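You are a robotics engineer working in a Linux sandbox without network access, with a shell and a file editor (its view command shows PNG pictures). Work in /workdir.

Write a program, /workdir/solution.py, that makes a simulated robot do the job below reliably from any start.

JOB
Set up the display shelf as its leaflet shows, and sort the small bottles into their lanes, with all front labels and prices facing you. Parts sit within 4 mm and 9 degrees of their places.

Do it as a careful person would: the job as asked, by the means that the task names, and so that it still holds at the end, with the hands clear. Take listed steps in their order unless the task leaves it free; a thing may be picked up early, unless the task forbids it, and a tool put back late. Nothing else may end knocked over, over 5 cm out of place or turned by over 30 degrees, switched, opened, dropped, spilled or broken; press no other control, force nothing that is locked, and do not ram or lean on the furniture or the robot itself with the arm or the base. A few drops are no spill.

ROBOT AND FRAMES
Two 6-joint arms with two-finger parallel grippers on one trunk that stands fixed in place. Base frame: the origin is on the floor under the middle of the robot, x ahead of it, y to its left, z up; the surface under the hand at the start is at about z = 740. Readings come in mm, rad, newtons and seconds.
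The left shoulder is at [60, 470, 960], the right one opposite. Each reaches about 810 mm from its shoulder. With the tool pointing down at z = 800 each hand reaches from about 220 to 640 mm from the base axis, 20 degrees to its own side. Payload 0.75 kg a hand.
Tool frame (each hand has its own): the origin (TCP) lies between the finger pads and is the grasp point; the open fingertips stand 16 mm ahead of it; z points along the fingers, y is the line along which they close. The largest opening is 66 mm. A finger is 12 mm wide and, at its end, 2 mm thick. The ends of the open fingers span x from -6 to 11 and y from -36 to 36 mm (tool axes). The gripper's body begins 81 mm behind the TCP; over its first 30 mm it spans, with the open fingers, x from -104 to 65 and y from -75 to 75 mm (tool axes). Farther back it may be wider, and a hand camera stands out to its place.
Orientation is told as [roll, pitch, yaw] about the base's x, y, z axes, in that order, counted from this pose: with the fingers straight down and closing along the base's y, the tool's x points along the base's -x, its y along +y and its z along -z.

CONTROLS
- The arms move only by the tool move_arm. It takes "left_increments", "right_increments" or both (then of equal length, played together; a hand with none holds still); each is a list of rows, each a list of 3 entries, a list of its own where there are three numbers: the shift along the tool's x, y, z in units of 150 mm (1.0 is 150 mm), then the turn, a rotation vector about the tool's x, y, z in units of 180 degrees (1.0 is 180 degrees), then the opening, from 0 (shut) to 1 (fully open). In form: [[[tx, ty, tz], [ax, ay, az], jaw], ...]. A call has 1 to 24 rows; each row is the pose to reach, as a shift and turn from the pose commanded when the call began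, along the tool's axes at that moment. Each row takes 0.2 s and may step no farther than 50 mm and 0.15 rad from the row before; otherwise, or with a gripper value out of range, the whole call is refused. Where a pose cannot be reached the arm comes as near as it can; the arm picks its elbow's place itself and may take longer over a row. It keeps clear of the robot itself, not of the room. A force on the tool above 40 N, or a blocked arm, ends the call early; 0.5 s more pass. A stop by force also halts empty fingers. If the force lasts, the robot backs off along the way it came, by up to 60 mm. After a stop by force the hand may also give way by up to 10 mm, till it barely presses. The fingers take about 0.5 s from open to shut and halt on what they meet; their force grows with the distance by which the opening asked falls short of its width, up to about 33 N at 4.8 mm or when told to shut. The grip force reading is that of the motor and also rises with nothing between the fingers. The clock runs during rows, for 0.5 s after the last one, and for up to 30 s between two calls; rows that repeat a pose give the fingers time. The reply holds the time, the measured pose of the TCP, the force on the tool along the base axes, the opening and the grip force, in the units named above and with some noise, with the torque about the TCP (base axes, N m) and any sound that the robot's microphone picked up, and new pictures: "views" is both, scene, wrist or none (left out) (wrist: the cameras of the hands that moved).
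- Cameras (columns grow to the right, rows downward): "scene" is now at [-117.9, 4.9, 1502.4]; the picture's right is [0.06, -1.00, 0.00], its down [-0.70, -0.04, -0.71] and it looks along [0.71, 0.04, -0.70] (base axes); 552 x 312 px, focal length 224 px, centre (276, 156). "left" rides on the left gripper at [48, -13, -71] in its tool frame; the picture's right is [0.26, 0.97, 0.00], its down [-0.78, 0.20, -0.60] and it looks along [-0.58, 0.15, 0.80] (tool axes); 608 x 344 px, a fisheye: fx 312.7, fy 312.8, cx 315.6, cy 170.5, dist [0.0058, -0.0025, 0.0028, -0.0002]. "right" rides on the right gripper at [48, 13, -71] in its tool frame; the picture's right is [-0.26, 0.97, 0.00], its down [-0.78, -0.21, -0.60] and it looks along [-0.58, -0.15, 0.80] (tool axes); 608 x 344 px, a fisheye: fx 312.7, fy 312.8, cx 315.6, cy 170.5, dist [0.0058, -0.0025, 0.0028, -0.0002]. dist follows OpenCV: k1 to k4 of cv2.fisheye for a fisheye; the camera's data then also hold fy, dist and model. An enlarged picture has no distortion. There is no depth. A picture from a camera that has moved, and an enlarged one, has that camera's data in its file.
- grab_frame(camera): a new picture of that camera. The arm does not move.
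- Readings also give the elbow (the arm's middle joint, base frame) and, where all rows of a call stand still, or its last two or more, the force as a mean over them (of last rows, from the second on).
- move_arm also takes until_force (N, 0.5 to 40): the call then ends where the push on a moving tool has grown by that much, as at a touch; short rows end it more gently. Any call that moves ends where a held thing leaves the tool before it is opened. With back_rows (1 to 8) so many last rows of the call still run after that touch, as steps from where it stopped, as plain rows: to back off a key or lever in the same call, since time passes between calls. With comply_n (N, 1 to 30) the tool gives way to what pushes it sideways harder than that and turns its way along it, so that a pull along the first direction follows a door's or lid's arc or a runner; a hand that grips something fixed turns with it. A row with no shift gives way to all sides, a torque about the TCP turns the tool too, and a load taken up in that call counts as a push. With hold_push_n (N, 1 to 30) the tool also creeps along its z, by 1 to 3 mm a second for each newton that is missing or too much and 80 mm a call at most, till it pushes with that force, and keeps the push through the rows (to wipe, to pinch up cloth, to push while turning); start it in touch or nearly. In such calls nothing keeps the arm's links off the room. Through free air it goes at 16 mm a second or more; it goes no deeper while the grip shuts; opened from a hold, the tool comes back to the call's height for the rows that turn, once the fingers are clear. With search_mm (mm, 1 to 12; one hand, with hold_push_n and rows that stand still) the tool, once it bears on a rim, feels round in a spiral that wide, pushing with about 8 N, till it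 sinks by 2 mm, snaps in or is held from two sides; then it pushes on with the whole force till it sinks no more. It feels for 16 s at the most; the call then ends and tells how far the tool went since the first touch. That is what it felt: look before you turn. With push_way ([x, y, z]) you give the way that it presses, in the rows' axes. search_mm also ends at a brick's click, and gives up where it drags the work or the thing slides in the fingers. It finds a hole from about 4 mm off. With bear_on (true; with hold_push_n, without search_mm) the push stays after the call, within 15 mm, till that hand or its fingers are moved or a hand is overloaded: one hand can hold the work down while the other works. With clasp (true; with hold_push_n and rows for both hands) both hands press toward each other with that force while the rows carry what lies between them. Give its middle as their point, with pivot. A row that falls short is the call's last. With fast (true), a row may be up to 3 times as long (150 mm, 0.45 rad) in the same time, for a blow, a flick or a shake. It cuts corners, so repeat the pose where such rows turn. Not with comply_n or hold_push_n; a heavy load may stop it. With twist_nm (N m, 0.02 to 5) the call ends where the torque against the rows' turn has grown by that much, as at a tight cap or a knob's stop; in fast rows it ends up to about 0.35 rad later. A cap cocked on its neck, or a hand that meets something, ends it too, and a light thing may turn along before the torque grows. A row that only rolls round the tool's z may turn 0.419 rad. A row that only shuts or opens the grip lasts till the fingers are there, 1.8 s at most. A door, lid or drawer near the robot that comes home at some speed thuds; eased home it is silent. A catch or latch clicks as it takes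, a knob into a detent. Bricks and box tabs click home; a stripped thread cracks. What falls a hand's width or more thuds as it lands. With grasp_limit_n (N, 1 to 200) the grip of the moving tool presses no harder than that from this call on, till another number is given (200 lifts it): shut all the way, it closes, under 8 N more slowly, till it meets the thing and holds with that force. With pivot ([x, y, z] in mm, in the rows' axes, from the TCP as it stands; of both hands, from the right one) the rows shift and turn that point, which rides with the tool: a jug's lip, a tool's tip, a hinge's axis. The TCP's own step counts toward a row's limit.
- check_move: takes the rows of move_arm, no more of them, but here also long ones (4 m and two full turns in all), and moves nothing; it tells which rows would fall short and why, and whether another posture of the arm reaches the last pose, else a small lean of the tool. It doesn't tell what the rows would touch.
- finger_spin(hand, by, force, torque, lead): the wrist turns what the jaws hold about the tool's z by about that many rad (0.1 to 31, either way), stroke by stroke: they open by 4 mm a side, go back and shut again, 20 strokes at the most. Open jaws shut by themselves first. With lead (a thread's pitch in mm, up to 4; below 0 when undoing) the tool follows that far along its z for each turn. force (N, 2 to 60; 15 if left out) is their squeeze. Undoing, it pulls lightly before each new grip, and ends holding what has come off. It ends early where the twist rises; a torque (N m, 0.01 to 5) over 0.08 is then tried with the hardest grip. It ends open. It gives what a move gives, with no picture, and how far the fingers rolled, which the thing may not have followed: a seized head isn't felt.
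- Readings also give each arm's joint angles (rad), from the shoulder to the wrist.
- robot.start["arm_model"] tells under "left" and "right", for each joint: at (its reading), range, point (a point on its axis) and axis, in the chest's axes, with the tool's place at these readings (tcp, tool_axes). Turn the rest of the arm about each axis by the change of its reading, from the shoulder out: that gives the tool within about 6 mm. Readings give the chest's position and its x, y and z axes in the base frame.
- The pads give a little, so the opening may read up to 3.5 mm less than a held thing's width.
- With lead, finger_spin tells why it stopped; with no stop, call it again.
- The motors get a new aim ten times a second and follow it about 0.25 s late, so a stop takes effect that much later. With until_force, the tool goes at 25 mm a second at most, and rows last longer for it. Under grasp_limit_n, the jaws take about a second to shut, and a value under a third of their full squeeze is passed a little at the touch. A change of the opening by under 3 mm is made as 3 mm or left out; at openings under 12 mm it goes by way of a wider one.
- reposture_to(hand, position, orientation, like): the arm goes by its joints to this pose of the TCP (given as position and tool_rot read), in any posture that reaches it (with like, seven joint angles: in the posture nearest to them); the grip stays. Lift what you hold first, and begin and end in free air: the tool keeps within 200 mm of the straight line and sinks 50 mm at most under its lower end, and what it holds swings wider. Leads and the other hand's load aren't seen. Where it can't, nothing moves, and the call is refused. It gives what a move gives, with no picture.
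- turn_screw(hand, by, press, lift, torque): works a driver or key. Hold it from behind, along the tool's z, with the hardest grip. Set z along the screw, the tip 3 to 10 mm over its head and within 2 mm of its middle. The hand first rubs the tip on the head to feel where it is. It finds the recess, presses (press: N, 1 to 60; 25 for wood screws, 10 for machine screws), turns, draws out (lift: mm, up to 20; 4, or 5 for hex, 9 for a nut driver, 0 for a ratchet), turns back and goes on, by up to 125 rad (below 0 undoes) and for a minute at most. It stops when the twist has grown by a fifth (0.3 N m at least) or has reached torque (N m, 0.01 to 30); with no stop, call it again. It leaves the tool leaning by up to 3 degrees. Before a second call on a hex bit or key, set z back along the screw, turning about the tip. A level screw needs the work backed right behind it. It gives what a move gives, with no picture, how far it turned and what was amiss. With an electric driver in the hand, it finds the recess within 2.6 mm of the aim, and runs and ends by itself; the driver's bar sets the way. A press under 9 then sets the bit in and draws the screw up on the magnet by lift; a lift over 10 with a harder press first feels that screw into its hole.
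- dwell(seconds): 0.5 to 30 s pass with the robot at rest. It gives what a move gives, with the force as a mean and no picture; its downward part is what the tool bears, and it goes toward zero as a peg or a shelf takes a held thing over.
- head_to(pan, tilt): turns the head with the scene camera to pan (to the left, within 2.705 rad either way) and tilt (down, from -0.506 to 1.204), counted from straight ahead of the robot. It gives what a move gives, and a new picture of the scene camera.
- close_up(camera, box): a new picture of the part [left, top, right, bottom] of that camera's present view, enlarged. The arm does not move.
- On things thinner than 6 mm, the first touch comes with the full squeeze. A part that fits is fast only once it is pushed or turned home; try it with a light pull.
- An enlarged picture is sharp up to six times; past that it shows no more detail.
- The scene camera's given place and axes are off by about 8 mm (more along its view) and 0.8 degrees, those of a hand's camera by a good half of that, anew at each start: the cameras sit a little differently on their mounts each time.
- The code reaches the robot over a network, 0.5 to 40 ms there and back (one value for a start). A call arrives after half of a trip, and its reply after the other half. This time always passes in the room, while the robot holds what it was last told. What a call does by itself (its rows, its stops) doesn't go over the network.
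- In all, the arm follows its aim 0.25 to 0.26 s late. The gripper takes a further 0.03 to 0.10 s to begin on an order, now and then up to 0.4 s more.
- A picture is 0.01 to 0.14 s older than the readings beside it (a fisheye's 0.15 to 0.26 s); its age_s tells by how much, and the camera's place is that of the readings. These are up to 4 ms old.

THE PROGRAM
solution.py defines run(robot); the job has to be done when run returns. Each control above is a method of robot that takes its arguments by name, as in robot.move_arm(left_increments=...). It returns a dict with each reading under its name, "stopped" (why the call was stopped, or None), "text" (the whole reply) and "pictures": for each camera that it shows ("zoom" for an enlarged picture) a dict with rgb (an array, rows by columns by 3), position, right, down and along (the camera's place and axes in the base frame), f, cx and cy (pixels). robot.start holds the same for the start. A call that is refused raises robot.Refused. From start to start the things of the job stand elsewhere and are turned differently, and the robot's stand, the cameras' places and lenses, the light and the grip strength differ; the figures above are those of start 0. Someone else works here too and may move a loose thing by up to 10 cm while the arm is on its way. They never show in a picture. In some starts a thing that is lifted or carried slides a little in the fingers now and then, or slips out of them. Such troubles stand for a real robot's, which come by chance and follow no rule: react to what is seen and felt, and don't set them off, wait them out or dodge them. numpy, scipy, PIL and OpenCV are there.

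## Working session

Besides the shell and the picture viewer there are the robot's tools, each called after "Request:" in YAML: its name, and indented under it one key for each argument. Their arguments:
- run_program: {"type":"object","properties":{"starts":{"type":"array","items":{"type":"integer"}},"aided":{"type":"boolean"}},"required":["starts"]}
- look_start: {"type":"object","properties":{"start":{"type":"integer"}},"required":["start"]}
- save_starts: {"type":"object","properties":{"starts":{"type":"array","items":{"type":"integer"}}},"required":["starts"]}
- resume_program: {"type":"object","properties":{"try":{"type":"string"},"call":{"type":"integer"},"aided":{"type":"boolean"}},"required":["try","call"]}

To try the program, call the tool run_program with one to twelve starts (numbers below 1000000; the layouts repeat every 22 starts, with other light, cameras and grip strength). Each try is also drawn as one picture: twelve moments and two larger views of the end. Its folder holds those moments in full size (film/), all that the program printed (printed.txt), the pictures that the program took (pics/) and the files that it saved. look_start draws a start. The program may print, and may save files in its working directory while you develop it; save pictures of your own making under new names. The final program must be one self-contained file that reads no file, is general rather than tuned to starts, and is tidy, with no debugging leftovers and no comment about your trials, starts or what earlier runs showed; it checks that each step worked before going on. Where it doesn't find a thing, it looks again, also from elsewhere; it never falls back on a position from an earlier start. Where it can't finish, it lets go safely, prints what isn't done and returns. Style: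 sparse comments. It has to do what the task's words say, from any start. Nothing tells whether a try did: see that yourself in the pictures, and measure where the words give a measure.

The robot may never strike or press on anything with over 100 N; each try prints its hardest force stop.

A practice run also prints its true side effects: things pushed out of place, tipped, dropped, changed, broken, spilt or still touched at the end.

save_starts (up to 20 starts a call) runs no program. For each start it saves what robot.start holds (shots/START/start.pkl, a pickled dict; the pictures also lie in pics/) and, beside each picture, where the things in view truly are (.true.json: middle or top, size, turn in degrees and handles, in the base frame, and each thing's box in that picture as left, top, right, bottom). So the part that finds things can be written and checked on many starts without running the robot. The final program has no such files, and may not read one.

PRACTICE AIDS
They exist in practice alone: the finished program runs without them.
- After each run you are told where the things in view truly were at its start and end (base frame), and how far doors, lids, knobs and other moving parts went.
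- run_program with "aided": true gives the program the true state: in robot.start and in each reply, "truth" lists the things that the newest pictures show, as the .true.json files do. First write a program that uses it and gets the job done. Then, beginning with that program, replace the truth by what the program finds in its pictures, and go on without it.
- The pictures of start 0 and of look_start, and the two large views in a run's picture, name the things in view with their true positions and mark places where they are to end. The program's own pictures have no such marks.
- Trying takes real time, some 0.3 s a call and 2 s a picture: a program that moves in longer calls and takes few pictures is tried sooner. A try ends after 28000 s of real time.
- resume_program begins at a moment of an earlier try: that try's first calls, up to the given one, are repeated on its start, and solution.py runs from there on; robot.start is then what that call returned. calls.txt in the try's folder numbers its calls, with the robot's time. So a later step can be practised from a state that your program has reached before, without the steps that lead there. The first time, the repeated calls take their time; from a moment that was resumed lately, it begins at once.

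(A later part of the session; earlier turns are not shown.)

```bash
cd /workdir && cat src/e_plan.py; cat dev/debug.py; cat dev/ed.py
```

```text
# ---------------------------------------------------------------- planning

@dataclass(eq=False)
class Seat:
    """Where a part can stand: in a holder, or on the table. Its approach is a list of offsets, far to near."""
    holder: Frame
    local: np.ndarray
    approach: list
    play: np.ndarray

    @property
    def T(self):
        return self.at((0, 0, 0))

    def at(self, offset):
        return (np.eye(4) if self.holder is None else self.holder.T) @ pose(*offset) @ self.local

    def turned(self, angle):
        return Seat(self.holder, self.local @ about("z", angle), self.approach, self.play)


def foot_of(part):
    half = part.shape.high[1] if part.kind.flat else 0
    return np.array([(0, half, 0), (0, -half, 0)])


def foot_error(part, seat):
    """How far the ends of a part's foot are from their places, in the seat's axes."""
    return apply(inv(seat.T) @ part.T, foot_of(part)) - foot_of(part)


def hangs_over(part, seat):
    return np.abs(foot_error(part, seat)[:, :2]).max() < 8 and apart(part.T, seat.T)[1] < 12 * DEG


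class Relief:
    """The height of what stands on the table, for telling where a hand can be."""
    CELL, CORNER, SIZE = 2, np.array([100, -760]), np.array([420, 820])

    def __init__(self, things):
        points = np.vstack([apply(thing.T, thing.shape.skin) for thing in things] + [[0, 0, 0]])
        heights = np.full(self.SIZE, TABLE_Z, np.float32)
        np.maximum.at(heights, self.cells(points.T), np.float32(points[:, 2]))
        self.grown = {0: cv2.morphologyEx(heights, cv2.MORPH_CLOSE, np.ones((5, 5)))}

    def cells(self, points):
        return tuple(((points[k] - self.CORNER[k]) / self.CELL).astype(int).clip(0, self.SIZE[k] - 1) for k in (0, 1))

    def under(self, cloud, margin):
        """For each point of a cloud, given as x, y and z, whether all things stay that far from it."""
        if margin not in self.grown:
            disc = cv2.getStructuringElement(cv2.MORPH_ELLIPSE, 2 * [margin // self.CELL * 2 + 1])
            self.grown[margin] = cv2.dilate(self.grown[0], disc) + margin
        return cloud[2] > self.grown[margin][self.cells(cloud)]

    def clears(self, poses, points, margin):
        """For each pose, whether the points that it carries keep the margin."""
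        cloud = np.float32(poses[:, :3, :3]) @ np.float32(points.T) + np.float32(poses[:, :3, 3:])
        return self.under(cloud.transpose(1, 0, 2), margin).all(1)

    def admits(self, arm, poses, points, margin):
        """The same for a hand with its forearm, where the arm can take the pose at all."""
        q, room = arm.solve(poses)
        free = (room > 0) & self.clears(poses, points, margin)
        free[free] = self.clears(poses[free], PALM.skin, margin)
        if free.any():
            fore = poses @ pose(z=-TOOL)
            fore[:, :3, :3] = swung(arm.chain.sense * q[:, 0], q[:, 1] + q[:, 2])
            free[free] = self.clears(fore[free] @ pose(z=-FOREARM), LINK.skin, margin)
        return free


def raised(T, heights):
    return np.array([pose(z=height) @ T for height in heights])


def roadmap(arm, start, goal, level):
    """Poses to pass by: round the start, and scattered along the way, toward the robot and above."""
    rng, ends = np.random.default_rng(2), arm.solve(np.array([start, goal]))[0]
    vias = [pose(*shift) @ start for shift in itertools.product((0, -30, -170), range(-110, 111, 22), (20, 50))]
    for share in rng.uniform(-0.1, 1.1, 120).clip(0, 1):
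        via = arm.chain.forward(ends[0] + share * (ends[1] - ends[0]))[2]
        if level:
            via = about("z", yaw_of(via @ inv(goal))) @ goal
        via[:3, 3] = start[:3, 3] + share * (goal - start)[:3, 3] + rng.uniform((-240, -90, 10), (30, 90, 220))
        vias.append(via)
    return vias


def find_path(arm, start, goal, points, relief, margin, level=False):
    """Straight moves from above the start to above the goal, by a best-first search that checks its edges late."""
    heights, back = np.arange(0, 226, 15), 0.35 * unit((arm.shoulder - start)[:2, 3])
    slanted = [pose(*back * height, height) @ start for height in heights[2:7]]
    nodes = np.vstack([raised(start, heights), raised(goal, heights), roadmap(arm, start, goal, level), slanted])
    rise, drop = np.full((2, len(nodes)), np.inf)
    rise[:len(heights)] = drop[len(heights):2 * len(heights)] = heights + 60 * (heights > 0)
    if arm.held:
        rise[-len(slanted):] = heights[2:7] + 800
    usable = relief.admits(arm, nodes, points, margin)
    nodes, rise, drop = nodes[usable], rise[usable], drop[usable]
    if np.isinf(rise.min(initial=np.inf) + drop.min(initial=np.inf)):
        return None
    q, (distance, angle) = arm.solve(nodes)[0], apart(nodes[:, None], nodes)
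    length = distance + 130 * angle
    costs = np.where((np.abs(q[:, None] - q).max(2) < 3.6) & (angle < 3), length + 120, np.inf)
    ahead = np.minimum((length + 120 + drop).min(1), drop)
    edges, reached = np.where(np.eye(len(nodes)), rise + ahead, np.inf), {}
    for _ in range(1500):
        last, node = np.unravel_index(edges.argmin(), edges.shape)
        spent, edges[last, node] = edges[last, node] - ahead[node], np.inf
        if np.isinf(spent):
            break
        poses = between(nodes[last], nodes[node], np.linspace(0, 1, int(length[last, node] / 12) + 3))
        if (relief.admits(arm, poses[2::5], points, margin).all() and relief.admits(arm, poses, points, margin).all()
                and np.abs(np.diff(arm.solve(poses)[0], axis=0)).max() < 0.3):
            reached[node] = reached.get(last, []) + [nodes[node]]
            if np.isfinite(drop[node]):
                return reached[node]
            halfway, room = arm.solve(between(nodes[node], nodes, np.full(len(nodes), 0.5)))
            smooth = (room > 0) & (np.abs(halfway - (q + q[node]) / 2).max(1) < 1.2)
            edges[node] = np.where(smooth, spent + costs[node] + ahead, np.inf)
            edges[:, list(reached)] = np.inf
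    return None


def approach_opening(kind, grasp=np.eye(4)):
    return kind.thickness + (11 + 2 * round(abs(grasp[0, 3])) if kind.flat else 24)


def reach_costs(arm, leeway, T, grasps, heights):
    """What each grasp costs at a pose, by the room that it leaves the joints there and on the way up."""
    room = np.array([arm.solve(lifted @ grasps)[1] for lifted in raised(T, heights)])
    least = room[:2].min(0) + leeway
    return np.where(least > 0.02, 0.1 / np.maximum(least, 0.02), np.inf) + 0.3 * (room < 0).sum(0)


def repeat_costs(arm, hands):
    """A grasp costs more each time that it has been tried."""
    gaps = [apart(hands, earlier) for earlier in arm.picks]
    return sum(0.6 * ((distance < 30) & (angle < 25 * DEG)) for distance, angle in gaps)


def grasp_cost(arm, kind, T, grasp, relief, eye, held=False):
    """The extra cost of a tight spot and of hiding the part from an eye; infinite if the hand would touch."""
    opening = approach_opening(kind, grasp)
    closing = finger_shape(opening if kind.flat else kind.thickness + 8)
    own = kind.shape.distance(apply(grasp, np.vstack([PALM.skin, closing.skin]))).min()
    poses, fingers = raised(T @ grasp, (0, 20)), finger_shape(opening).skin
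    for margin, cost in ((14, 0), (8, 0.4), (4, 1), (2, 2.5), (0, 5))[:5 if held else 4 * (own > 1.2)]:
        if relief.admits(arm, poses, fingers, margin).all():
            corners = apply(T, kind.shape.corners)
            sights = corners + unit(eye - corners) * np.arange(20, 330, 15)[:, None, None]
            hidden = PALM.distance(apply(inv(poses[0]), sights).reshape(-1, 3)).reshape(-1, 8).min(0) < 0
            return cost + 1.6 * hidden.mean()
    shut = finger_shape(kind.thickness).skin
    return 12 if held and relief.admits(arm, pose(z=4) @ poses, shut, 0).all() else np.inf


def carry_path(arm, kind, start, hold, seat, relief, margin):
    points = np.vstack([finger_shape(kind.thickness).skin, apply(inv(hold), kind.shape.skin)])
    return find_path(arm, start, seat.at(seat.approach[0]) @ hold, points, relief, margin, level=True)


@dataclass
class Hop:
    """One hand's carry or drag of a part to a seat, or its raising of a fallen bottle into a hold."""
    part: Frame
    arm: Arm
    grasp: np.ndarray
    seat: Seat
    cost: float
    hold: np.ndarray = None


def swing(T, grasp, hold):
    """The stages of a fallen bottle on its way up round its foot: its poses, and the hand's on it."""
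    shares = np.linspace(0, 1, 5)
    return between(T, pose(z=10) @ upright(T), shares), between(grasp, hold, shares)


def plan_raising(arms, part, relief, eye):
    """The cheapest grasp of a fallen bottle's cap that closes about level, so that it can turn between the pads."""
    kind, hops = part.kind, []
    for arm, spin, tilt, depth in itertools.product(arms, range(0, 360, 15), range(-135, 136, 15), (1, -3)):
        grasp, *holds = cap_grasps(kind.cap, itertools.product([spin], (tilt, -35, -20, 0, 20, 35, 50))) @ pose(z=depth)
        _, slant, down, _ = (part.T @ grasp)[2]
        if abs(slant) > 0.6 or down > -0.55:
            continue
        cost = grasp_cost(arm, kind, part.T, grasp, relief, eye) + repeat_costs(arm, part.T @ grasp)
        for hold in holds if np.isfinite(cost) else []:
            hands = np.matmul(*swing(part.T, grasp, hold))
            q, room = arm.solve(np.vstack([raised(hands[0], [60]), hands, raised(hands[-1], [30])]))
            if (room.min() > 0.02 and np.abs(np.diff(q, axis=0)).max() < 0.8
                    and relief.admits(arm, hands[1:], finger_shape(kind.thickness).skin, 4).all()):
                strain = 0.1 / room.min() + 6 * slant ** 2 + 2 * apart(grasp, hold)[1] - depth / 3
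                hops.append(Hop(part, arm, grasp, None, cost + strain, hold))
    return cheapest(hops)


def plan_dragging(arms, part, relief):
    """The shortest pull by its body that brings a fallen bottle's cap into the open."""
    skin, fingers, hops = part.shape.skin, finger_shape(FULL_OPENING).skin, []
    exposed = skin[relief.under(apply(pose(z=6) @ part.T, skin).T, 2)]
    moves = np.array([pose(x, y) @ about("z", angle * DEG) for angle in range(-60, 61, 20)
                      for x, y in itertools.product(range(-100, 101, 20), repeat=2) if x or y])
    lengths = np.dot((0.01, 1), apart(moves, np.eye(4)))
    for arm, height, turn in itertools.product(arms, (20, 45, 70), (0, np.pi)):
        heading = about("z", np.arctan2(part.T[1, 2], part.T[0, 2]) + turn)
        hand = pose(*apply(part.T, (0, 0, height)) + (0, 0, 7)) @ heading @ DOWN
        grasp = inv(part.T) @ hand
        ends = hand @ moves @ inv(grasp)
        roomy = relief.clears(pose(z=60) @ ends, part.kind.cap[None], 70) & relief.clears(pose(z=14) @ ends, skin, 8)
        for k in sorted(np.flatnonzero(roomy), key=lengths.item)[:40]:
            way = np.vstack([between(hand, hand @ moves[k], np.linspace(0, 1, 7)), raised(hand, [50])])
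            if (relief.admits(arm, way, fingers, 6).all() and np.ptp(arm.solve(way)[0], axis=0).max() < 1.6
                    and relief.clears(pose(z=6) @ way @ inv(grasp), exposed, 0).all()):
                cost = 6 + lengths[k] + repeat_costs(arm, hand) + abs(height - 45) / 50
                hops.append(Hop(part, arm, grasp, Seat(None, ends[k], [], None), cost))
                break
    return cheapest(hops)


def cheapest(hops):
    return min(filter(None, hops), key=lambda hop: hop.cost, default=None)


def plan_hop(arms, part, goals, relays, relief, eye):
    """The first hop of the cheapest way to one of the goals, with up to two changes of grip on relay seats.

    A table holds the cost of each grasp of each arm at each place; an entry is checked once a best way uses it.
    """
    kind, seats, held = part.kind, [None] + goals + relays, [arm.held is part for arm in arms]
    present = [inv(part.local) if any(held) else kind.holds[0]]
    grasps, holds = np.vstack([kind.grasps, present]), np.vstack([kind.holds, present])
    places = [(part.T, grasps, (0, 30) if kind.flat else (0, 48))]
    places += [(seat.T, holds, (0, seat.approach[0][2])) for seat in seats[1:]]
    leeway = np.r_[0 * kind.costs, 0.02]
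    costs = np.r_[kind.costs / 2, 0] + [[reach_costs(arm, leeway, *place) for arm in arms] for place in places]
    for side, arm in enumerate(arms):
        costs[0, side] += repeat_costs(arm, part.T @ grasps)
    if any(held):
        costs[0] = np.inf
    costs[0, :, -1] = np.where(held, 0, np.inf)
    costs, anew = costs.reshape(len(places), -1), np.tile(np.r_[0 * kind.costs, np.inf], len(arms))
    detours = np.array([apart(T, part.T)[0] + apart(T, goals[0].T)[0] for T, _, _ in places]) / 500
    checked, tried = np.isinf(costs) | (costs == 0), 0
    while tried < 25:
        holding, stages = [costs[0]], []
        for _ in range(3):
            stages.append((holding[-1] + costs).min(1) + detours + 4)
            holding.append((stages[-1][:, None] + costs)[1 + len(goals):].min(0, initial=np.inf) + anew)
        totals = np.array(stages)[:, 1:1 + len(goals)]
        if np.isinf(totals.min()):
            break
        last, place = np.add(np.unravel_index(totals.argmin(), totals.shape), (0, 1))
        used = []
        for stage in range(last, -1, -1):
            choice = (holding[stage] + costs[place]).argmin()
            used.append((place, choice))
            place = stage and (stages[stage - 1] + costs[:, choice])[1 + len(goals):].argmin() + 1 + len(goals)
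            used.append((place, choice))
        place, choice = next((pair for pair in used[::-1] if not checked[pair]), used[-2])
        side, k = divmod(choice, len(grasps))
        T, poses, _ = places[place]
        if not checked[place, choice]:
            same = choice - k + np.flatnonzero((poses == poses[k]).all((1, 2)))
            costs[place, same] += grasp_cost(arms[side], kind, T, poses[k], relief, eye, anew[choice] > 0)
            checked[place, same] = True
        elif (hangs_over(part, seats[place]) or
              carry_path(arms[side], kind, part.T @ grasps[k], holds[k], seats[place], relief, 8 if any(held) else 12)):
            return Hop(part, arms[side], grasps[k], seats[place], totals.min())
        elif any(held):
            costs[place, choice], tried = np.inf, tried + 1
        else:
            costs[0, np.tile(apart(grasps, grasps[k])[1] < 20 * DEG, len(arms))] += 0.4
            costs[0, choice], tried = np.inf, tried + 1
    return None


# ================================================================ dev only
import pickle, traceback, os, sys
np.set_printoptions(suppress=True, precision=1, linewidth=200)
_LOG = open('log.txt', 'w', buffering=1); _S = dict(n=0, t=0., truth=[], shots=0, site=None, t0=time.time())
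os.makedirs('snap', exist_ok=True)
def dbg(*a): print('[%d %.0f]' % (_S['n'], _S['t']), *a, file=_LOG)
def lean_of(T): return np.arccos(np.clip(T[2, 2], -1, 1))
def six(T): return np.r_[T[:3, 3], turn_of(T) / DEG]
class Spy:
    def __init__(s, r): s.r, s.start, s.Refused = r, r.start, r.Refused
    def __getattr__(s, name):
        def call(**k):
            _S['n'] += 1
            r = getattr(s.r, name)(**k); _S['t'] = r.get('time', _S['t']); _S['last'] = r
            if r.get('truth'): _S['truth'] = r['truth']
            if r.get('stopped') or any(w in r['text'] for w in ('reach', 'sound', 'thud', 'heard')): dbg('TEXT', r['stopped'], [l for l in r['text'].split('\n') if not l.startswith(('left_', 'right_', 'chest', 'head', 'time'))])
            return r
        return call
def true_err(part):
    c = apply(part.T, (0, 0, part.shape.high[2] / 2)); w = part.name.split()
    ts = [t for t in _S['truth'] if w[0] in t['name'] and ('ticket' in t['name']) == ('ticket' in part.name)]
    if not ts: return ''
    t = min(ts, key=lambda t: norm(c - t['centre']))
    if norm(c - t['centre']) > 25: return ''
    return 'est-true %s yaw %.0f tilt %.0f/%s' % (c - t['centre'], (yaw_of(part.T) / DEG - t['yaw'] - 90 + 180) % 360 - 180, lean_of(part.T) / DEG, t.get('tilt'))
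def _wrap(cls, name, after=None, before=None):
    f = getattr(cls, name)
    def g(*a, **k):
        c = before(*a, **k) if before else None
        r = f(*a, **k)
        if after: after(c, r, *a, **k)
        return r
    setattr(cls, name, g)
def _snap(shot):
    s = _S['site']
    if s is None or not hasattr(shot, 'id'): return
    fr = list(s.fixtures.values()) + s.parts
    pickle.dump(dict(f=shot.f, centre=shot.centre, cam=shot.camera.T, name=shot.camera.name, things=[(t.name, t.T) for t in fr], truth=_S['truth'], q={a.side: (a.hand.q, a.way, a.camera.local, a.shoulder) for a in s.arms},
        arms=[(a.side, a.hand.T, a.width, [T for _, T in a.bodies()], fr.index(a.held) if a.held in fr else None) for a in s.arms]), open('snap/%d.pkl' % shot.id, 'wb'))
def _shot(c, shot, site, *a, **k):
    _S['site'] = site; shot.id = _S['n'] if shot.size[0] < 700 else 10000 + _S['n']
    cv2.imwrite('snap/%d.png' % shot.id, shot.rgb[..., ::-1].astype(np.uint8)); _snap(shot)
_wrap(Site, 'close_up', _shot); _wrap(Site, 'overview', _shot)
_fit = fit
def fit(shot, things, bodies, least, keep=True):
    A = inv(shot.camera.T) @ things[0].T; C = shot.camera.T; t = time.process_time()
    r = _fit(shot, things, bodies, least)
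    d = six(inv(A) @ inv(shot.camera.T) @ things[0].T) if len(things) == 1 else six(inv(C) @ shot.camera.T)
    if keep:
        dbg('   fit', shot.camera.name, things[0].name if len(things) == 1 else '%d things' % len(things), r and round(r, 2), *(['FAIL'] if r is None or r < least else [d]), true_err(things[0]) if isinstance(things[0], Part) else '', '%.1fs' % (time.process_time() - t))
        _snap(shot)
    return r
def _go(c, r, arm, goal, pace=1., free=True, **k):
    dbg('      go', arm.side, goal[:3, 3].round(), 'err', arm.hand.T[:3, 3] - goal[:3, 3], turn_of(arm.hand.T @ inv(goal)) / DEG, 'w', arm.width, '' if free else 'F%s' % _S['last'].get(arm.side + '_force'))
_wrap(Arm, 'go', _go)
_wrap(Arm, 'grip', lambda c, r, arm, o, *a, **k: dbg('   grip', arm.side, o, arm.width, _S['last'].get(arm.side + '_finger_force'), 'shift', six(inv(c) @ arm.hand.T)), lambda arm, *a, **k: arm.hand.T)
_wrap(Handler, 'pick', None, lambda job, arm, part, grasp, hold: dbg('PICK' + ' FALLEN' * bool(part.fallen), arm.side, part.name, six(part.T).round(), 'tool z', (part.T @ grasp)[:3, 2].round(2).tolist(), 'x', (part.T @ grasp)[:3, 0].round(2).tolist(), 'at', grasp[:3, 3].round(), 'room %.2f' % arm.solve((part.T @ grasp)[None])[1][0]))
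_wrap(Handler, 'carry', None, lambda job, arm, seat: dbg('CARRY', arm.side, arm.held.name, six(seat.T).round()))
_wrap(Handler, 'put', None, lambda job, arm, seat: dbg('  put'))
_wrap(Handler, 'look_at_held', lambda L, r, job, arm: (apart(L, arm.held.local)[0] > 4 or apart(L, arm.held.local)[1] > .05) and dbg('SLID', six(inv(L) @ arm.held.local)), lambda job, arm: arm.held.local)
_wrap(Handler, 'release', lambda p, r, job, arm, seat: dbg('DONE', p.name, six(inv(seat.T) @ p.T), true_err(p), 'wall %.0f cpu %.0f' % (time.time() - _S['t0'], time.process_time())),
      lambda job, arm, seat: dbg('   release', foot_error(arm.held, seat).ravel(), six(inv(seat.T) @ arm.held.T)[3:]) or arm.held)
_wrap(Handler, 'find_swung', lambda L, r, h, arm: dbg('SWUNG', six(inv(L) @ arm.held.local), 'lean %.0f' % (lean_of(arm.held.T) / DEG), 'pads', apply(inv(arm.held.local), PADS), true_err(arm.held)), lambda h, arm: arm.held.local)
_wrap(Handler, 'drag', lambda c, r, h, arm, part, *a: dbg('DRAGGED FALLEN', six(part.T).round(), true_err(part)), lambda h, arm, part, grasp, move: dbg('DRAG FALLEN', arm.side, part.name, six(part.T).round(), grasp[:3, 3].round(), 'to', six(move @ part.T).round()))
_wrap(Job, 'plan', lambda t, h, job, part, *a: dbg('  plan', part.name, h and round(h.cost, 1), '%.1fs' % (time.process_time() - t)), lambda *a: time.process_time())
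_wrap(Site, 'read_label', lambda y, r, s, shot, p: dbg('   label %.0f doubt %.0f' % ((yaw_of(p.T) - y) / DEG, p.doubt / DEG)), lambda s, shot, p: yaw_of(p.T))
_wrap(Site, 'search', lambda c, r, s, v, *a: dbg('SEARCH', v.id, r, len(s.fixtures), {k.name for k in STOCK if s.lacks(k)}, s.order))
def _rev(c, r, job):
    dbg('REVIEW', ' '.join('%s' % (s.part and '%.1f/%.0f' % min((apart(s.part.T @ pose(z=s.part.shape.high[2] / 2), e.T @ pose(z=s.part.shape.high[2] / 2))[0].round(1), apart(s.part.T, e.T)[1] / DEG) for e in both_ways(s.kind, [s.seat]))) for s in job.steps), 'shelf', six(job.site.fixtures['shelf'].T))
_wrap(Job, 'review', _rev)
_print = print
def print(*a, **k):
    if 'file' not in k: dbg('PRINT', *a)
    if 'file' in k or not str(a[0]).startswith('Trouble'): _print(*(str(x)[:2000 if k else 150] for x in a), **k)
_run = run
def run(robot):
    try: _run(Spy(robot))
    except Exception: dbg(traceback.format_exc()); _print(traceback.format_exc()[-400:])
import sys
def sub(f,*pairs):
    s=open('/workdir/'+f).read()
    for a,b in zip(pairs[::2],pairs[1::2]):
        assert s.count(a)==1,(f,s.count(a),a); s=s.replace(a,b)
    open('/workdir/'+f,'w').write(s)
def cut(f,a,b,new):
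    s=open('/workdir/'+f).read(); i=s.index(a); j=s.index(b,i+1) if b else len(s)
    open('/workdir/'+f,'w').write(s[:i]+new+s[j:])
```

```bash
cd /workdir && cat src/b_models.py src/b_products.py | cut -c1-160; cat src/c_wide.py
```

```text
# ---------------------------------------------------------------- models of the things
# A thing's own axes: origin under its middle, front toward -x, y to the left, z up.
# The shelf's origin lies on the table under the middle of the guard's slot.

WOOD, CARD, SLATE, WHITE = (150, 116, 86), (146, 112, 80), (84, 92, 106), (228, 224, 222)
GREY, GLASS, RED, BLACK, INK = (150, 150, 152), (196, 200, 206), (196, 44, 42), (4, 4, 4), (70, 70, 76)
TEAL, AMBER, MINT, SOOT = (20, 120, 130), (225, 150, 20), (180, 220, 200), (62, 70, 64)
CREAM, STEEL, PURPLE, GREEN, BROWN = (240, 212, 175), (80, 92, 94), (135, 80, 190), (105, 130, 55), (85, 62, 48)

LANE, DECK, STAND_FLOOR, TRAY_FLOOR, SLOT_DEPTH = 78.0, 16.6, 8.1, 4.0, 12.0
LANES = LANE * np.array([1.5, 0.5, -0.5, -1.5])
TICKET_X, DIVIDER_X, BOTTLE_XS = -25.0, 86.8, (134.7, 86.8, 38.9)
PADS = np.array([3.6, 0, 7])  # the middle of the finger pads, in the tool's axes
DOWN = about("y", np.pi)


def pocket(x, y, width, length, floor, colour):
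    """A slot along y with a lead-in; width and length are halves of its inside."""
    top, wall, bevel = floor + SLOT_DEPTH - 0.1, 3.15, 1.25
    return moved(paired("x", block(width, width + wall, -length - wall, length + wall, floor, top, colour,
                                   (bevel, 0, 0, 0, 3)))
                 + paired("y", block(-width, width, length, length + wall, floor, top, colour, (0, 0, bevel, 0, 3))),
                 x, y)


def shelf_shape():
    lofts = [block(-34.6, 173.3, -167.4, 167.4, 1.1, DECK, SLATE),
             block(168.1, 171.6, -154.1, 154.1, DECK, 51.1, SLATE)]
    lofts += paired("y", block(9.2, 171.6, 154.1, 157.8, DECK, 51.1, SLATE),
                    block(-2.5, 2.5, 162.0, 166.2, DECK, 42.5, WHITE, (0, 0, 1.85, 0, 3)),
                    *paired("x", block(2.5, 9.1, 154.0, 166.2, DECK, 42.5, WHITE, (1.85, 0, 0, 0, 3))))
    lofts += paired("x", block(2.5, 5.65, -154.0, 154.0, DECK, 24.5, WHITE, (1.4, 0, 0, 0, 2.5)))
    for y in LANES:
        lofts += pocket(TICKET_X, y, 2.45, 32.55, DECK, WHITE)
        right, left = (-154.1 if y < -LANE else y - 36.55), (154.1 if y > LANE else y + 36.55)
        bevel = (0, 0, 1.4 * (y > -LANE), 1.4 * (y < LANE), 2.5)
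        lofts += [block(x0, x1, right, left, DECK, 28.5, WHITE, bevel) for x0, x1 in ((6.1, 15.1), (158.8, 168.1))]
    return Shape(*lofts)


def stand_shape(depth, width, kinds, slots):
    lofts = [block(-depth, depth, -width, width, 0, STAND_FLOOR, GREY)]
    for x, y in slots:
        lofts += pocket(x, y, 3.0, kinds[0].shape.high[1] + 1, STAND_FLOOR, GREY)
    return Shape(*lofts, slack=0.3)


def tray_shape(depth=81.0, width=134.0, height=24.0):
    return Shape(block(-depth, depth, -width, width, 0, TRAY_FLOOR, CARD),
                 *paired("x", block(depth - 3, depth, -width, width, 0, height, CARD)),
                 *paired("y", block(-depth, depth, width - 3, width, 0, height, CARD)), slack=1.0)


def leaflet_shape():
    """The page with its plan of the lanes and its top row of drawings."""
    drawing = [[(x, y, z) for y, z in ((196, 208), (174, 240), (104, 224), (122, 194))] for x in (-0.2, 0)]
    lofts = [block(0, 2, -210, 210, 0, 297, WHITE), block(-0.2, 0, -155, -46, 12, 80, INK), (drawing, INK)]
    for y in (-100, -200.5, -301):
        lofts += moved([(drawing, GREY)], 0, y)
    return Shape(*((apply(LEAFLET_PAGE, rings), colour) for rings, colour in lofts), slack=1.5)


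def slab(length, height, low_radius, top_radius, colour):
    outline = []
    for k, radius in enumerate((low_radius, low_radius, top_radius, top_radius)):
        y, z = (length / 2 - radius) * (1, -1, -1, 1)[k], (radius, height - radius)[k > 1]
        for angle in -np.pi / 2 * (k + np.linspace(0, 1, 2 + int(radius ** 0.6))):
            outline.append((y + radius * np.cos(angle), z + radius * np.sin(angle)))
    return [[(x, y, z) for y, z in outline] for x in (-2, 2)], colour


def turned(colour, *sections):
    """A loft through sections: (z, radius) or (z, half depth, half width, y of the middle, squareness)."""
    angles = np.arange(20) * np.pi / 10
    rings = []
    for z, depth, *rest in sections:
        width, middle, power = rest or (depth, 0, 2)
        x, y = np.cos(angles), np.sin(angles)
        size = (np.abs(x) ** power + np.abs(y) ** power) ** (-1 / power)
        rings.append(np.c_[depth * x * size, middle + width * y * size, np.full(len(x), z)])
    return rings, colour


@functools.lru_cache(maxsize=64)
def finger_shape(opening):
    y = opening / 2
    tip, waist = rect(-1.4, 8.7, y - 0.1, y + 0.9, 15.8), rect(-16.0, 17.05, y + 3.9, y + 20.05, -26.05)
    root = [waist, rect(-27, 32, y + 6, y + 26, -44), rect(-29, 34, y + 7, y + 30, -54),
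            rect(-22, 28, y + 7, y + 30, -76)]
    return Shape(*paired("y", ([tip, waist], BLACK), (root, None)))


PALM = Shape(block(-24, 26, -78, 78, -102, -74), block(-36, 36, -36, 36, -225, -102), block(36, 66, -28, 28, -100, -66),
             ([rect(-116, -58, -24, 24, -102), rect(-116, -30, -24, 24, -124), rect(-80, -30, -24, 24, -148)], None))
LINK = Shape(block(-45, 45, -40, 40, -35, 335))
PLATFORM = Shape(block(-60, 180, -760, 760, 0, 92, INK), *paired("y", block(-10, 130, 400, 540, 92, 200)), slack=2.0)
SHELF, TRAY = shelf_shape(), tray_shape()
LEAFLET_PAGE = pose(z=6) @ about("y", 28.5 * DEG)
PLAN_LANES, PLAN_ROWS = (-62.5, -88, -113.5, -139), (36, 51.5, 67)
LEAFLET = leaflet_shape()


@dataclass(eq=False)
class Kind:
    """A sort of part: how it looks, the hand's poses for taking it, and the holds that these end in."""
    name: str
    shape: Shape
    grasps: np.ndarray
    holds: np.ndarray
    costs: np.ndarray
    thickness: float
    mass: float
    reversible: bool = False
    cap: np.ndarray = None
    origin: tuple = (0, 0)

    @property
    def flat(self):
        return self.cap is None

    @property
    def round(self):
        return abs(self.shape.high[0] - self.shape.high[1]) < 1


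def plate(name, outline, mass, offsets, depths, most_lean=12, reversible=False):
    """Plates are pinched from the top edge. A hand that leans out of their plane first tips them in their slot."""
    shape, grasps, holds, costs = Shape(outline, slack=0.25, shading=0.6), [], [], []
    leans = [(lean, pose(z=6) @ about("y", np.clip(lean, -9, 9) * DEG) @ pose(z=-6), lean - np.clip(lean, -9, 9))
             for lean in range(-most_lean, most_lean + 1, 3)]
    for offset, depth, tilt, spin in itertools.product(offsets, depths, range(-70, 71, 10), (-90, 90)):
        spot = pose(0, offset, shape.high[2] - depth)
        tool = about("x", tilt * DEG) @ about("z", spin * DEG) @ DOWN @ pose(*-PADS)
        for lean, tipped, rest in leans:
            grasps.append(tipped @ spot @ about("y", rest * DEG) @ tool)
            holds.append(spot @ tool)
            costs.append(norm([offset / 70, tilt / 55, lean / 8]) ** 2 + abs(lean) / 8 + (max(depths) - depth) / 6)
    return Kind(name, shape, np.array(grasps), np.array(holds), np.array(costs), 4.0, mass, reversible)


def cap_grasps(cap, turns):
    return pose(*cap) @ [about("z", spin * DEG) @ about("y", -tilt * DEG) for spin, tilt in turns] @ DOWN @ pose(*-PADS)


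def bottle(name, origin, cap, thickness, lofts, labels, lettering, spins=range(0, 360, 15)):
    """Bottles are held by the cap, with the tool spun round it and tilted. The origin is told from the middle."""
    turns = np.array(list(itertools.product(spins, (-35, -20, 0, 15, 28, 38, 46, 54, 62, 70))))
    grasps = cap_grasps(cap, turns)
    shape = Shape(*lofts, labels=labels, lettering=lettering, slack=0.4, shading=0.3)
    return Kind(name, shape, grasps, grasps, (turns[:, 1] / 50) ** 2, thickness, 0.22, False, np.array(cap), origin)


DIVIDER = plate("divider", slab(160, 55, 2, 14.5, RED), 0.04, (-50, -25, 0, 25, 50), (12, 24), reversible=True)
GUARD = plate("front guard", slab(322, 40, 0.5, 0.5, GLASS), 0.06, (-132, *range(-112, 113, 28), 132), (10, 15), 24,
              reversible=True)
TICKETS = [plate(name + " ticket", slab(64, 46, 0.5, 0.5, colour), 0.015, (-18, 0, 18), (11, 18))
           for name, colour in (("toilet cleaner", (35, 115, 120)), ("bathroom cleaner", (205, 140, 40)),
                                ("bleach", (150, 205, 155)), ("floor cleaner", (225, 212, 188)))]
STANDS = {"divider stand": (44.8, 95.3, [DIVIDER] * 3, [(-34, 0), (0, 0), (34, 0)]),
          "ticket stand": (44.6, 94.9, TICKETS, list(itertools.product((-24, 24), (-48, 48)))),
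          "guard stand": (25.0, 174.4, [GUARD], [(0, 0)])}

BOTTLES = [
    bottle(
        "toilet cleaner", (-1.0, -0.5), (0, 8.8, 140), 24,
        [turned(TEAL, (0, 16.1, 25.4, 0, 3.5), (5, 18.3, 28, 0, 3.5), (50, 18.7, 29.2, 0, 3.5),
                (93, 18.9, 28.8, 0, 3.5), (116, 15.6, 19.6, 11.1, 2.6), (130, 12.3, 14.3, 14.1, 2.3),
                (134.6, 9, 9, 9.6, 2)),
         turned(CREAM, (134.6, 12.2, 12.2, 8.8, 2), (145, 12, 12, 8.8, 2), (153, 8.3, 8.9, 7.6, 2),
                (168, 4, 4.6, -8, 2))],
        [(-41, 52, 22.5, 89, (215, 190, 145)), (131, 229, 10.5, 87, (215, 190, 145))], [],
        spins=[a + b for a in (90, 270) for b in range(-45, 46, 15)]),
    bottle(
        "bathroom cleaner", (-1.2, -0.3), (0, 0, 158), 28,
        [turned(AMBER, (0, 15.6, 27.6, 0, 3.7), (5, 18.5, 29.3, 0, 3.7), (31.7, 16.5, 27.2, 0, 3.7),
                (112.8, 17, 26.8, 0, 3.7), (122.9, 18.5, 28.5, 0, 3.7), (136, 18.1, 28, 0, 3.7),
                (143, 17.3, 20, 0, 2.6), (147.7, 13)),
         turned(STEEL, (147.7, 14.7), (170, 13))],
        [(-56, 56, 25, 85, SOOT), (-56, 56, 85, 115, (185, 210, 180)), (127, 233, 26, 109, SOOT)],
        [(-45, 45, 64, 79, (120, 125, 120)), (139, 221, 33, 50, (190, 185, 180))]),
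    bottle(
        "bleach", (-0.2, 0), (0, 0, 174), 25.5,
        [turned(MINT, (0, 20.2), (5, 23.1), (79.5, 23.1), (97.1, 17.8), (109.4, 17.7), (120.8, 23.5), (142.6, 23.2),
                (152, 19.2), (163.6, 11.2)),
         turned(PURPLE, (163.6, 12.8), (186, 12.8))],
        [(0, 360, 21.5, 73, BROWN)],
        [(-38, 38, 52.5, 60, (165, 150, 135)), (-24, 24, 27, 31.5, (100, 110, 85)), (61, 116, 39, 65, (215, 210, 200)),
         (68, 109, 45.5, 61, (135, 130, 125)), (133, 176, 28, 67, (112, 94, 80)), (182, 218, 28, 67, (112, 94, 80)),
         (241, 286, 29, 66, (112, 94, 80))]),
    bottle(
        "floor cleaner", (-0.5, 0.3), (0, 3.8, 161), 23.5,
        [turned(WHITE, (0, 14.2, 25.9, 0, 4.7), (7, 20.2, 31.5, 0, 4.7), (126, 20.3, 32.5, 0, 4.7),
                (141, 18.2, 26.8, 1.8, 4.7), (148, 14.6, 14.7, 3.5, 2), (152.2, 9.7, 9.7, 3.8, 2)),
         turned(GREEN, (152.2, 12, 12, 3.8, 2), (171, 12, 12, 3.8, 2))],
        [(-52, 23, 82.5, 108, (105, 125, 65))],
        [(29, 52, 47, 108, (125, 122, 115)), (128, 151, 47, 108, (125, 122, 115))])]
STOCK = [DIVIDER] * 3 + [GUARD] + TICKETS + BOTTLES * 3


# ---------------------------------------------------------------- finding things anywhere on the table

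def likeness(rgb, colour, leeway=1.0):
    wanted = log_colour(np.asarray(colour, np.float32))
    miss = log_colour(rgb) - wanted
    tint = miss.std(-1) / (0.045 + 0.3 * wanted.std(-1))
    return np.exp(-0.5 * (tint ** 2 + (miss.mean(-1) / 0.4) ** 2) / leeway ** 2)


def balanced(rgb):
    """The picture as it would be with the table in its usual colour."""
    sample, gain = rgb[::4, ::4].reshape(-1, 3), np.ones(3)
    for leeway in (0.6, 0.5, 0.4, 0.4, 0.4):
        gain = WOOD / np.average(sample + 1, axis=0, weights=likeness(sample * gain, WOOD, leeway) + 1e-9)
    return (rgb * gain.clip(0.55, 1.8)).astype(np.float32)


def detect(shot, shape, rests, most):
    """Places on the table where the picture has the edges of a shape in one of its resting poses, best first."""
    eye, stress = shot.camera.T, np.float32(np.eye(3) - 0.2)
    ray = eye[:3, :3] @ np.r_[(shot.size / 2 - shot.centre) / shot.f, 1]
    middle = (eye[:3, 3] + ray * (TABLE_Z - eye[2, 3]) / min(ray[2], -0.3)).clip((350, -250, 0), (520, 370, 0))
    grid = np.mgrid[160:860:5, -650:800:5, 0:1].reshape(3, -1).T
    grid = grid[shot.inside(shot.pixels(apply(inv(eye), grid + (0, 0, TABLE_Z))))]
    width = 3 * shot.f / norm(eye[:3, 3] - middle - (0, 0, TABLE_Z))
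    tone, found = cv2.GaussianBlur(log_colour(shot.rgb) @ stress, (0, 0), width / 2), []
    for rest in rests:
        body = [(shape, pose(*middle) @ rest)]
        outline = Outline(shot, body, body, gap=2.0, most=200)
        if len(outline.points) < 14 or not len(grid):
            continue
        change, places = np.float32(outline.expected(width, slice(None))[0] @ stress), grid
        change /= norm(change, axis=1, keepdims=True) + 0.1
        for count, kept in ((14, 6000), (45, 500), (200, 100)):
            pixels = shot.pixels(outline.points[:count, None] + (places - middle) @ eye[:3, :3]).astype(np.float32)
            side = np.float32(outline.normals[:count, None] * width)
            step = shot.colours(pixels + side, tone) - shot.colours(pixels - side, tone)
            strength = np.sqrt(step ** 2 @ np.ones(3, np.float32) + 0.02)
            scores = ((step @ change[:count, :, None])[..., 0] / strength).mean(0)
            order = np.argsort(-scores)[:kept]
            places = places[order]
        found += [(score, pose(*place) @ rest) for score, place in zip(scores[order], places)]
    chosen = []
    for score, T in sorted(found, key=lambda entry: -entry[0]):
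        if len(chosen) < most and all(norm(T[:2, 3] - other[:2, 3]) > 25 for _, other in chosen):
            chosen.append((score, T))
    return chosen
```

```bash
cd /workdir && cat src/a_geom.py | sed -n 1,110p; ls runs 2>/dev/null | tail -5; ls | head -50; cat dev/ps.sh; cat sum.sh
```

```text
"""Sets up the display shelf: dividers, front guard, price tickets, then the bottles lane by lane.

Solid models of all things are fitted to the edges in enlarged pictures. The fits feed one joint
estimate of the things, the cameras and the arms' errors, on which every move is planned and checked.
Units are mm and rad; poses are 4 x 4 matrices.
"""
import functools
import itertools
import time
from dataclasses import dataclass

import cv2
import numpy as np
from scipy.ndimage import distance_transform_edt
from scipy.optimize import linear_sum_assignment
from scipy.spatial.transform import Rotation

DEG = np.pi / 180
TABLE_Z = 740.0
inv = np.linalg.inv
norm = np.linalg.norm


class Trouble(Exception):
    """A step did not work."""


# ---------------------------------------------------------------- poses

def pose(x=0.0, y=0.0, z=0.0, turn=(0.0, 0.0, 0.0)):
    T = np.eye(4)
    T[:3, :3] = cv2.Rodrigues(np.array(turn, float))[0]
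    T[:3, 3] = x, y, z
    return T


def about(axis, angle):
    return pose(turn=np.eye(3)["xyz".index(axis)] * angle)


def twist(d):
    return pose(*d[:3], turn=d[3:])


def turn_of(T):
    return Rotation.from_matrix(T[..., :3, :3]).as_rotvec()


def yaw_of(T):
    return np.arctan2(T[..., 1, 0] - T[..., 0, 1], T[..., 0, 0] + T[..., 1, 1])


def apply(T, points):
    return np.asarray(points) @ T[:3, :3].T + T[:3, 3]


def unit(v):
    return v / np.maximum(norm(v, axis=-1, keepdims=True), 1e-9)


def adjoint(T):
    A = np.zeros((6, 6))
    A[:3, :3] = A[3:, 3:] = T[:3, :3]
    A[:3, 3:] = np.cross(T[:3, 3], T[:3, :3], axis=0)
    return A


def between(A, B, shares):
    poses, shares = np.tile(A, (len(shares), 1, 1)), np.c_[shares]
    poses[:, :3, :3] = A[:3, :3] @ Rotation.from_rotvec(shares * turn_of(inv(A) @ B)).as_matrix()
    poses[:, :3, 3] += shares * (B - A)[..., :3, 3]
    return poses


def lean_of(T):
    return np.arccos(np.clip(T[2, 2], -1, 1))


def upright(T):
    return pose(*T[:3, 3], turn=unit(np.cross(T[:3, 2], (0, 0, 1))) * lean_of(T)) @ pose(*-T[:3, 3]) @ T


def apart(A, B):
    """The distance and the angle between poses."""
    cosine = ((A[..., :3, :3] * B[..., :3, :3]).sum((-1, -2)) - 1) / 2
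    return norm(A[..., :3, 3] - B[..., :3, 3], axis=-1), np.arccos(np.clip(cosine, -1, 1))


# ---------------------------------------------------------------- joint estimate

class Belief:
    """An error-state Kalman filter over a tree of frames."""

    def __init__(self):
        self.cov = np.zeros((0, 0))
        self.frames = []

    def add(self, frame, sigma):
        first = len(self.cov)
        self.cov = np.pad(self.cov, (0, len(sigma)))
        self.cov[first:, first:] = np.diag(np.square(sigma))
        self.frames.append(frame)
        return slice(first, len(self.cov))

    def save(self):
        return self.cov.copy(), [(frame, frame.local, frame.parent) for frame in self.frames]

    def restore(self, saved):
        self.cov, self.frames = saved[0].copy(), [frame for frame, _, _ in saved[1]]
        for frame, local, parent in saved[1]:
045_start290
046_start290
047_start290
048_start290
049_start290
all.txt
build.sh
crop.py
dev
ev.sh
f.png
final039.py
fl.sh
last.sh
m.png
m038.png
m2.png
mont.py
pics
runs
seg.sh
shots
solution.py
src
src039
start0
sum.sh
zz.sh
cd /workdir/dev; for k in 0 1; do python3 -c "
from plansim import *
for n in range($k,22,2): sim(n,$1)" > o$k.txt 2>&1 & done; wait; sort -n o0.txt o1.txt
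#!/bin/bash
cd /workdir; date; rm -rf runs/$1*/pics; for r in runs/$1*; do b=$(basename $r); echo "== $b picks $(grep -c PICK $r/log.txt) puts $(grep -c ' put' $r/log.txt)"; ./ev.sh $b "SEARCH|SLID|PRINT (Tr|St|No)|TEXT|REVIEW|Trace|Error" 200 | sed 's/ shelf \[.*//'; done
```

```bash
cd /workdir && ls runs/049_start290 runs/048_start290; cat runs/049_start290/printed.txt | head -30; tail -12 runs/049_start290/calls.txt | cut -c1-900; ls -t /tmp/*.py dev/*.py | head
```

```text
runs/048_start290:
calls.txt
film
film.png
pics
printed.txt
solution.py

runs/049_start290:
calls.txt
film
film.png
pics
printed.txt
solution.py
end [409.1, 175.4, 880.3] [('divider', [494.0, 143.0, 783.0], -180.0, 0, [756.0, 811.0]), ('t guard', [407.0, 62.0, 865.0], -90.0, 1, [844.0, 886.0])]
later [408.9, 175.5, 880.4] [('divider', [494.0, 143.0, 783.0], -180.0, 0, [756.0, 811.0]), ('t guard', [407.0, 62.0, 865.0], -90.0, 1, [844.0, 887.0])]
179 226.1 s close_up
180 228.2 s move_arm
181 229.3 s move_arm
182 231.6 s move_arm
183 231.6 s close_up
184 231.9 s close_up
185 234.1 s move_arm
186 234.1 s close_up
187 234.4 s close_up
188 238.7 s move_arm
189 240.2 s dwell
190 240.2 s grab_frame
/tmp/final039.py
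dev/mont.py
dev/dg.py
dev/deadend.py
dev/plansim.py
dev/regrip.py
dev/split.py
dev/probe.py
/tmp/final032.py
dev/ends.py
```

```bash
cd /workdir && cat runs/049_start290/solution.py; cat runs/048_start290/printed.txt; diff runs/048_start290/solution.py runs/049_start290/solution.py
```

```text
import numpy as np
from scipy.spatial.transform import Rotation as R
DOWN=R.from_euler("y",np.pi)
def show(r,tag):
    print(tag, r.get("left_position"), [(t["name"][-7:], t["centre"], t["yaw"], t["tilt"], t["foot_top_z"]) for t in r.get("truth", []) if ("divider" in t["name"] and t["centre"][1] > 100) or "guard" in t["name"]])
def T(p,e):
    M=np.eye(4); M[:3,:3]=(R.from_euler("xyz",e)*DOWN).as_matrix(); M[:3,3]=p; return M
def run(robot):
    A=T([630.4,197.1,850.1],[0.026,-0.338,-1.459]); B=T([409.6,175.2,899.1-24],[-0.075,-0.352,-1.529])
    D=np.linalg.inv(A)@B; v=R.from_matrix(D[:3,:3]).as_rotvec()
    s=np.array([.1,.25,.45,.65,.9,1.2,1.5,1.9,2.3,2.7,3,3,3,3,3,3,2.1,1.1,.1]); s=np.cumsum(s)/s.sum()
    r=robot.move_arm(left_increments=[[(D[:3,3]*k/150).tolist(),(v*k/np.pi).tolist(),0] for k in s],views="scene")
    show(r,"end")
    r=robot.dwell(seconds=1)
    g=robot.grab_frame(camera="scene"); g["left_position"]=r["left_position"]
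    show(g,"later")
0 None [597.1, 196.5, 858.1] [('divider', [494.0, 143.0, 783.0], -180.0, 0, [756.0, 811.0]), ('t guard', [610.0, 83.0, 845.0], -84.0, 5, [823.0, 867.0])] ['taken']
1 None [574.3, 192.6, 864.8] [('divider', [494.0, 143.0, 783.0], -180.0, 0, [756.0, 811.0]), ('t guard', [586.0, 80.0, 850.0], -84.0, 6, [829.0, 871.0])] ['taken']
2 None [547.1, 190.0, 865.2] [('divider', [494.0, 143.0, 783.0], -180.0, 0, [756.0, 811.0]), ('t guard', [558.0, 77.0, 850.0], -84.0, 6, [829.0, 871.0])] ['taken']
3 None [519.9, 186.9, 866.3] [('divider', [494.0, 143.0, 783.0], -180.0, 0, [756.0, 811.0]), ('t guard', [531.0, 74.0, 851.0], -84.0, 6, [830.0, 872.0])] ['taken']
4 None [492.8, 183.0, 866.8] [('divider', [494.0, 143.0, 783.0], -180.0, 0, [756.0, 811.0]), ('t guard', [503.0, 70.0, 852.0], -85.0, 6, [831.0, 873.0])] ['taken']
5 None [465.3, 180.9, 868.5] [('divider', [494.0, 143.0, 783.0], -180.0, 0, [756.0, 811.0]), ('t guard', [476.0, 68.0, 854.0], -85.0, 6, [833.0, 874.0])] ['taken']
6 None [437.5, 178.1, 868.8] [('divider', [494.0, 143.0, 783.0], -180.0, 0, [756.0, 811.0]), ('t guard', [448.0, 65.0, 854.0], -85.0, 6, [834.0, 875.0])] ['taken']
5,12c5
<     print(tag, r.get("time"), r.get("left_position"), [(t["name"][-7:], t["centre"], t["yaw"], t["tilt"], t["foot_top_z"]) for t in r.get("truth", []) if ("divider" in t["name"] and t["centre"][1] > 100) or "guard" in t["name"]],
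<           [l for l in r["text"].split("\n") if not l.startswith(("left", "right", "chest", "head","time"))][:2])
< def move(robot,r,d,n):
<     A=R.from_euler("xyz",r["left_tool_rot"])*DOWN
<     s=np.minimum(np.minimum(np.arange(n)+.7,np.arange(n)[::-1]+.1),3); s=np.cumsum(s)/s.sum()
<     return robot.move_arm(left_increments=[[(A.inv().apply(np.array(d)*k)/150).tolist(),[0,0,0],0] for k in s],views="scene")
< def T(p,e):
<     M=np.eye(4); M[:3,:3]=(R.from_euler("xyz",e)*DOWN).as_matrix(); M[:3,3]=p; return M
---
>     print(tag, r.get("left_position"), [(t["name"][-7:], t["centre"], t["yaw"], t["tilt"], t["foot_top_z"]) for t in r.get("truth", []) if ("divider" in t["name"] and t["centre"][1] > 100) or "guard" in t["name"]])
16,21c9,16
<     r=robot.start
<     for k in range(7):
<         r=move(robot,r,np.array((-221,-22,0))/8+(0,0,12*(k==0)),4)
<         robot.dwell(seconds=1)
<         g=robot.grab_frame(camera="scene"); g["left_position"]=r["left_position"]
<         show(g,k)
---
>     A=T([630.4,197.1,850.1],[0.026,-0.338,-1.459]); B=T([409.6,175.2,899.1-24],[-0.075,-0.352,-1.529])
>     D=np.linalg.inv(A)@B; v=R.from_matrix(D[:3,:3]).as_rotvec()
>     s=np.array([.1,.25,.45,.65,.9,1.2,1.5,1.9,2.3,2.7,3,3,3,3,3,3,2.1,1.1,.1]); s=np.cumsum(s)/s.sum()
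>     r=robot.move_arm(left_increments=[[(D[:3,3]*k/150).tolist(),(v*k/np.pi).tolist(),0] for k in s],views="scene")
>     show(r,"end")
>     r=robot.dwell(seconds=1)
>     g=robot.grab_frame(camera="scene"); g["left_position"]=r["left_position"]
>     show(g,"later")
```

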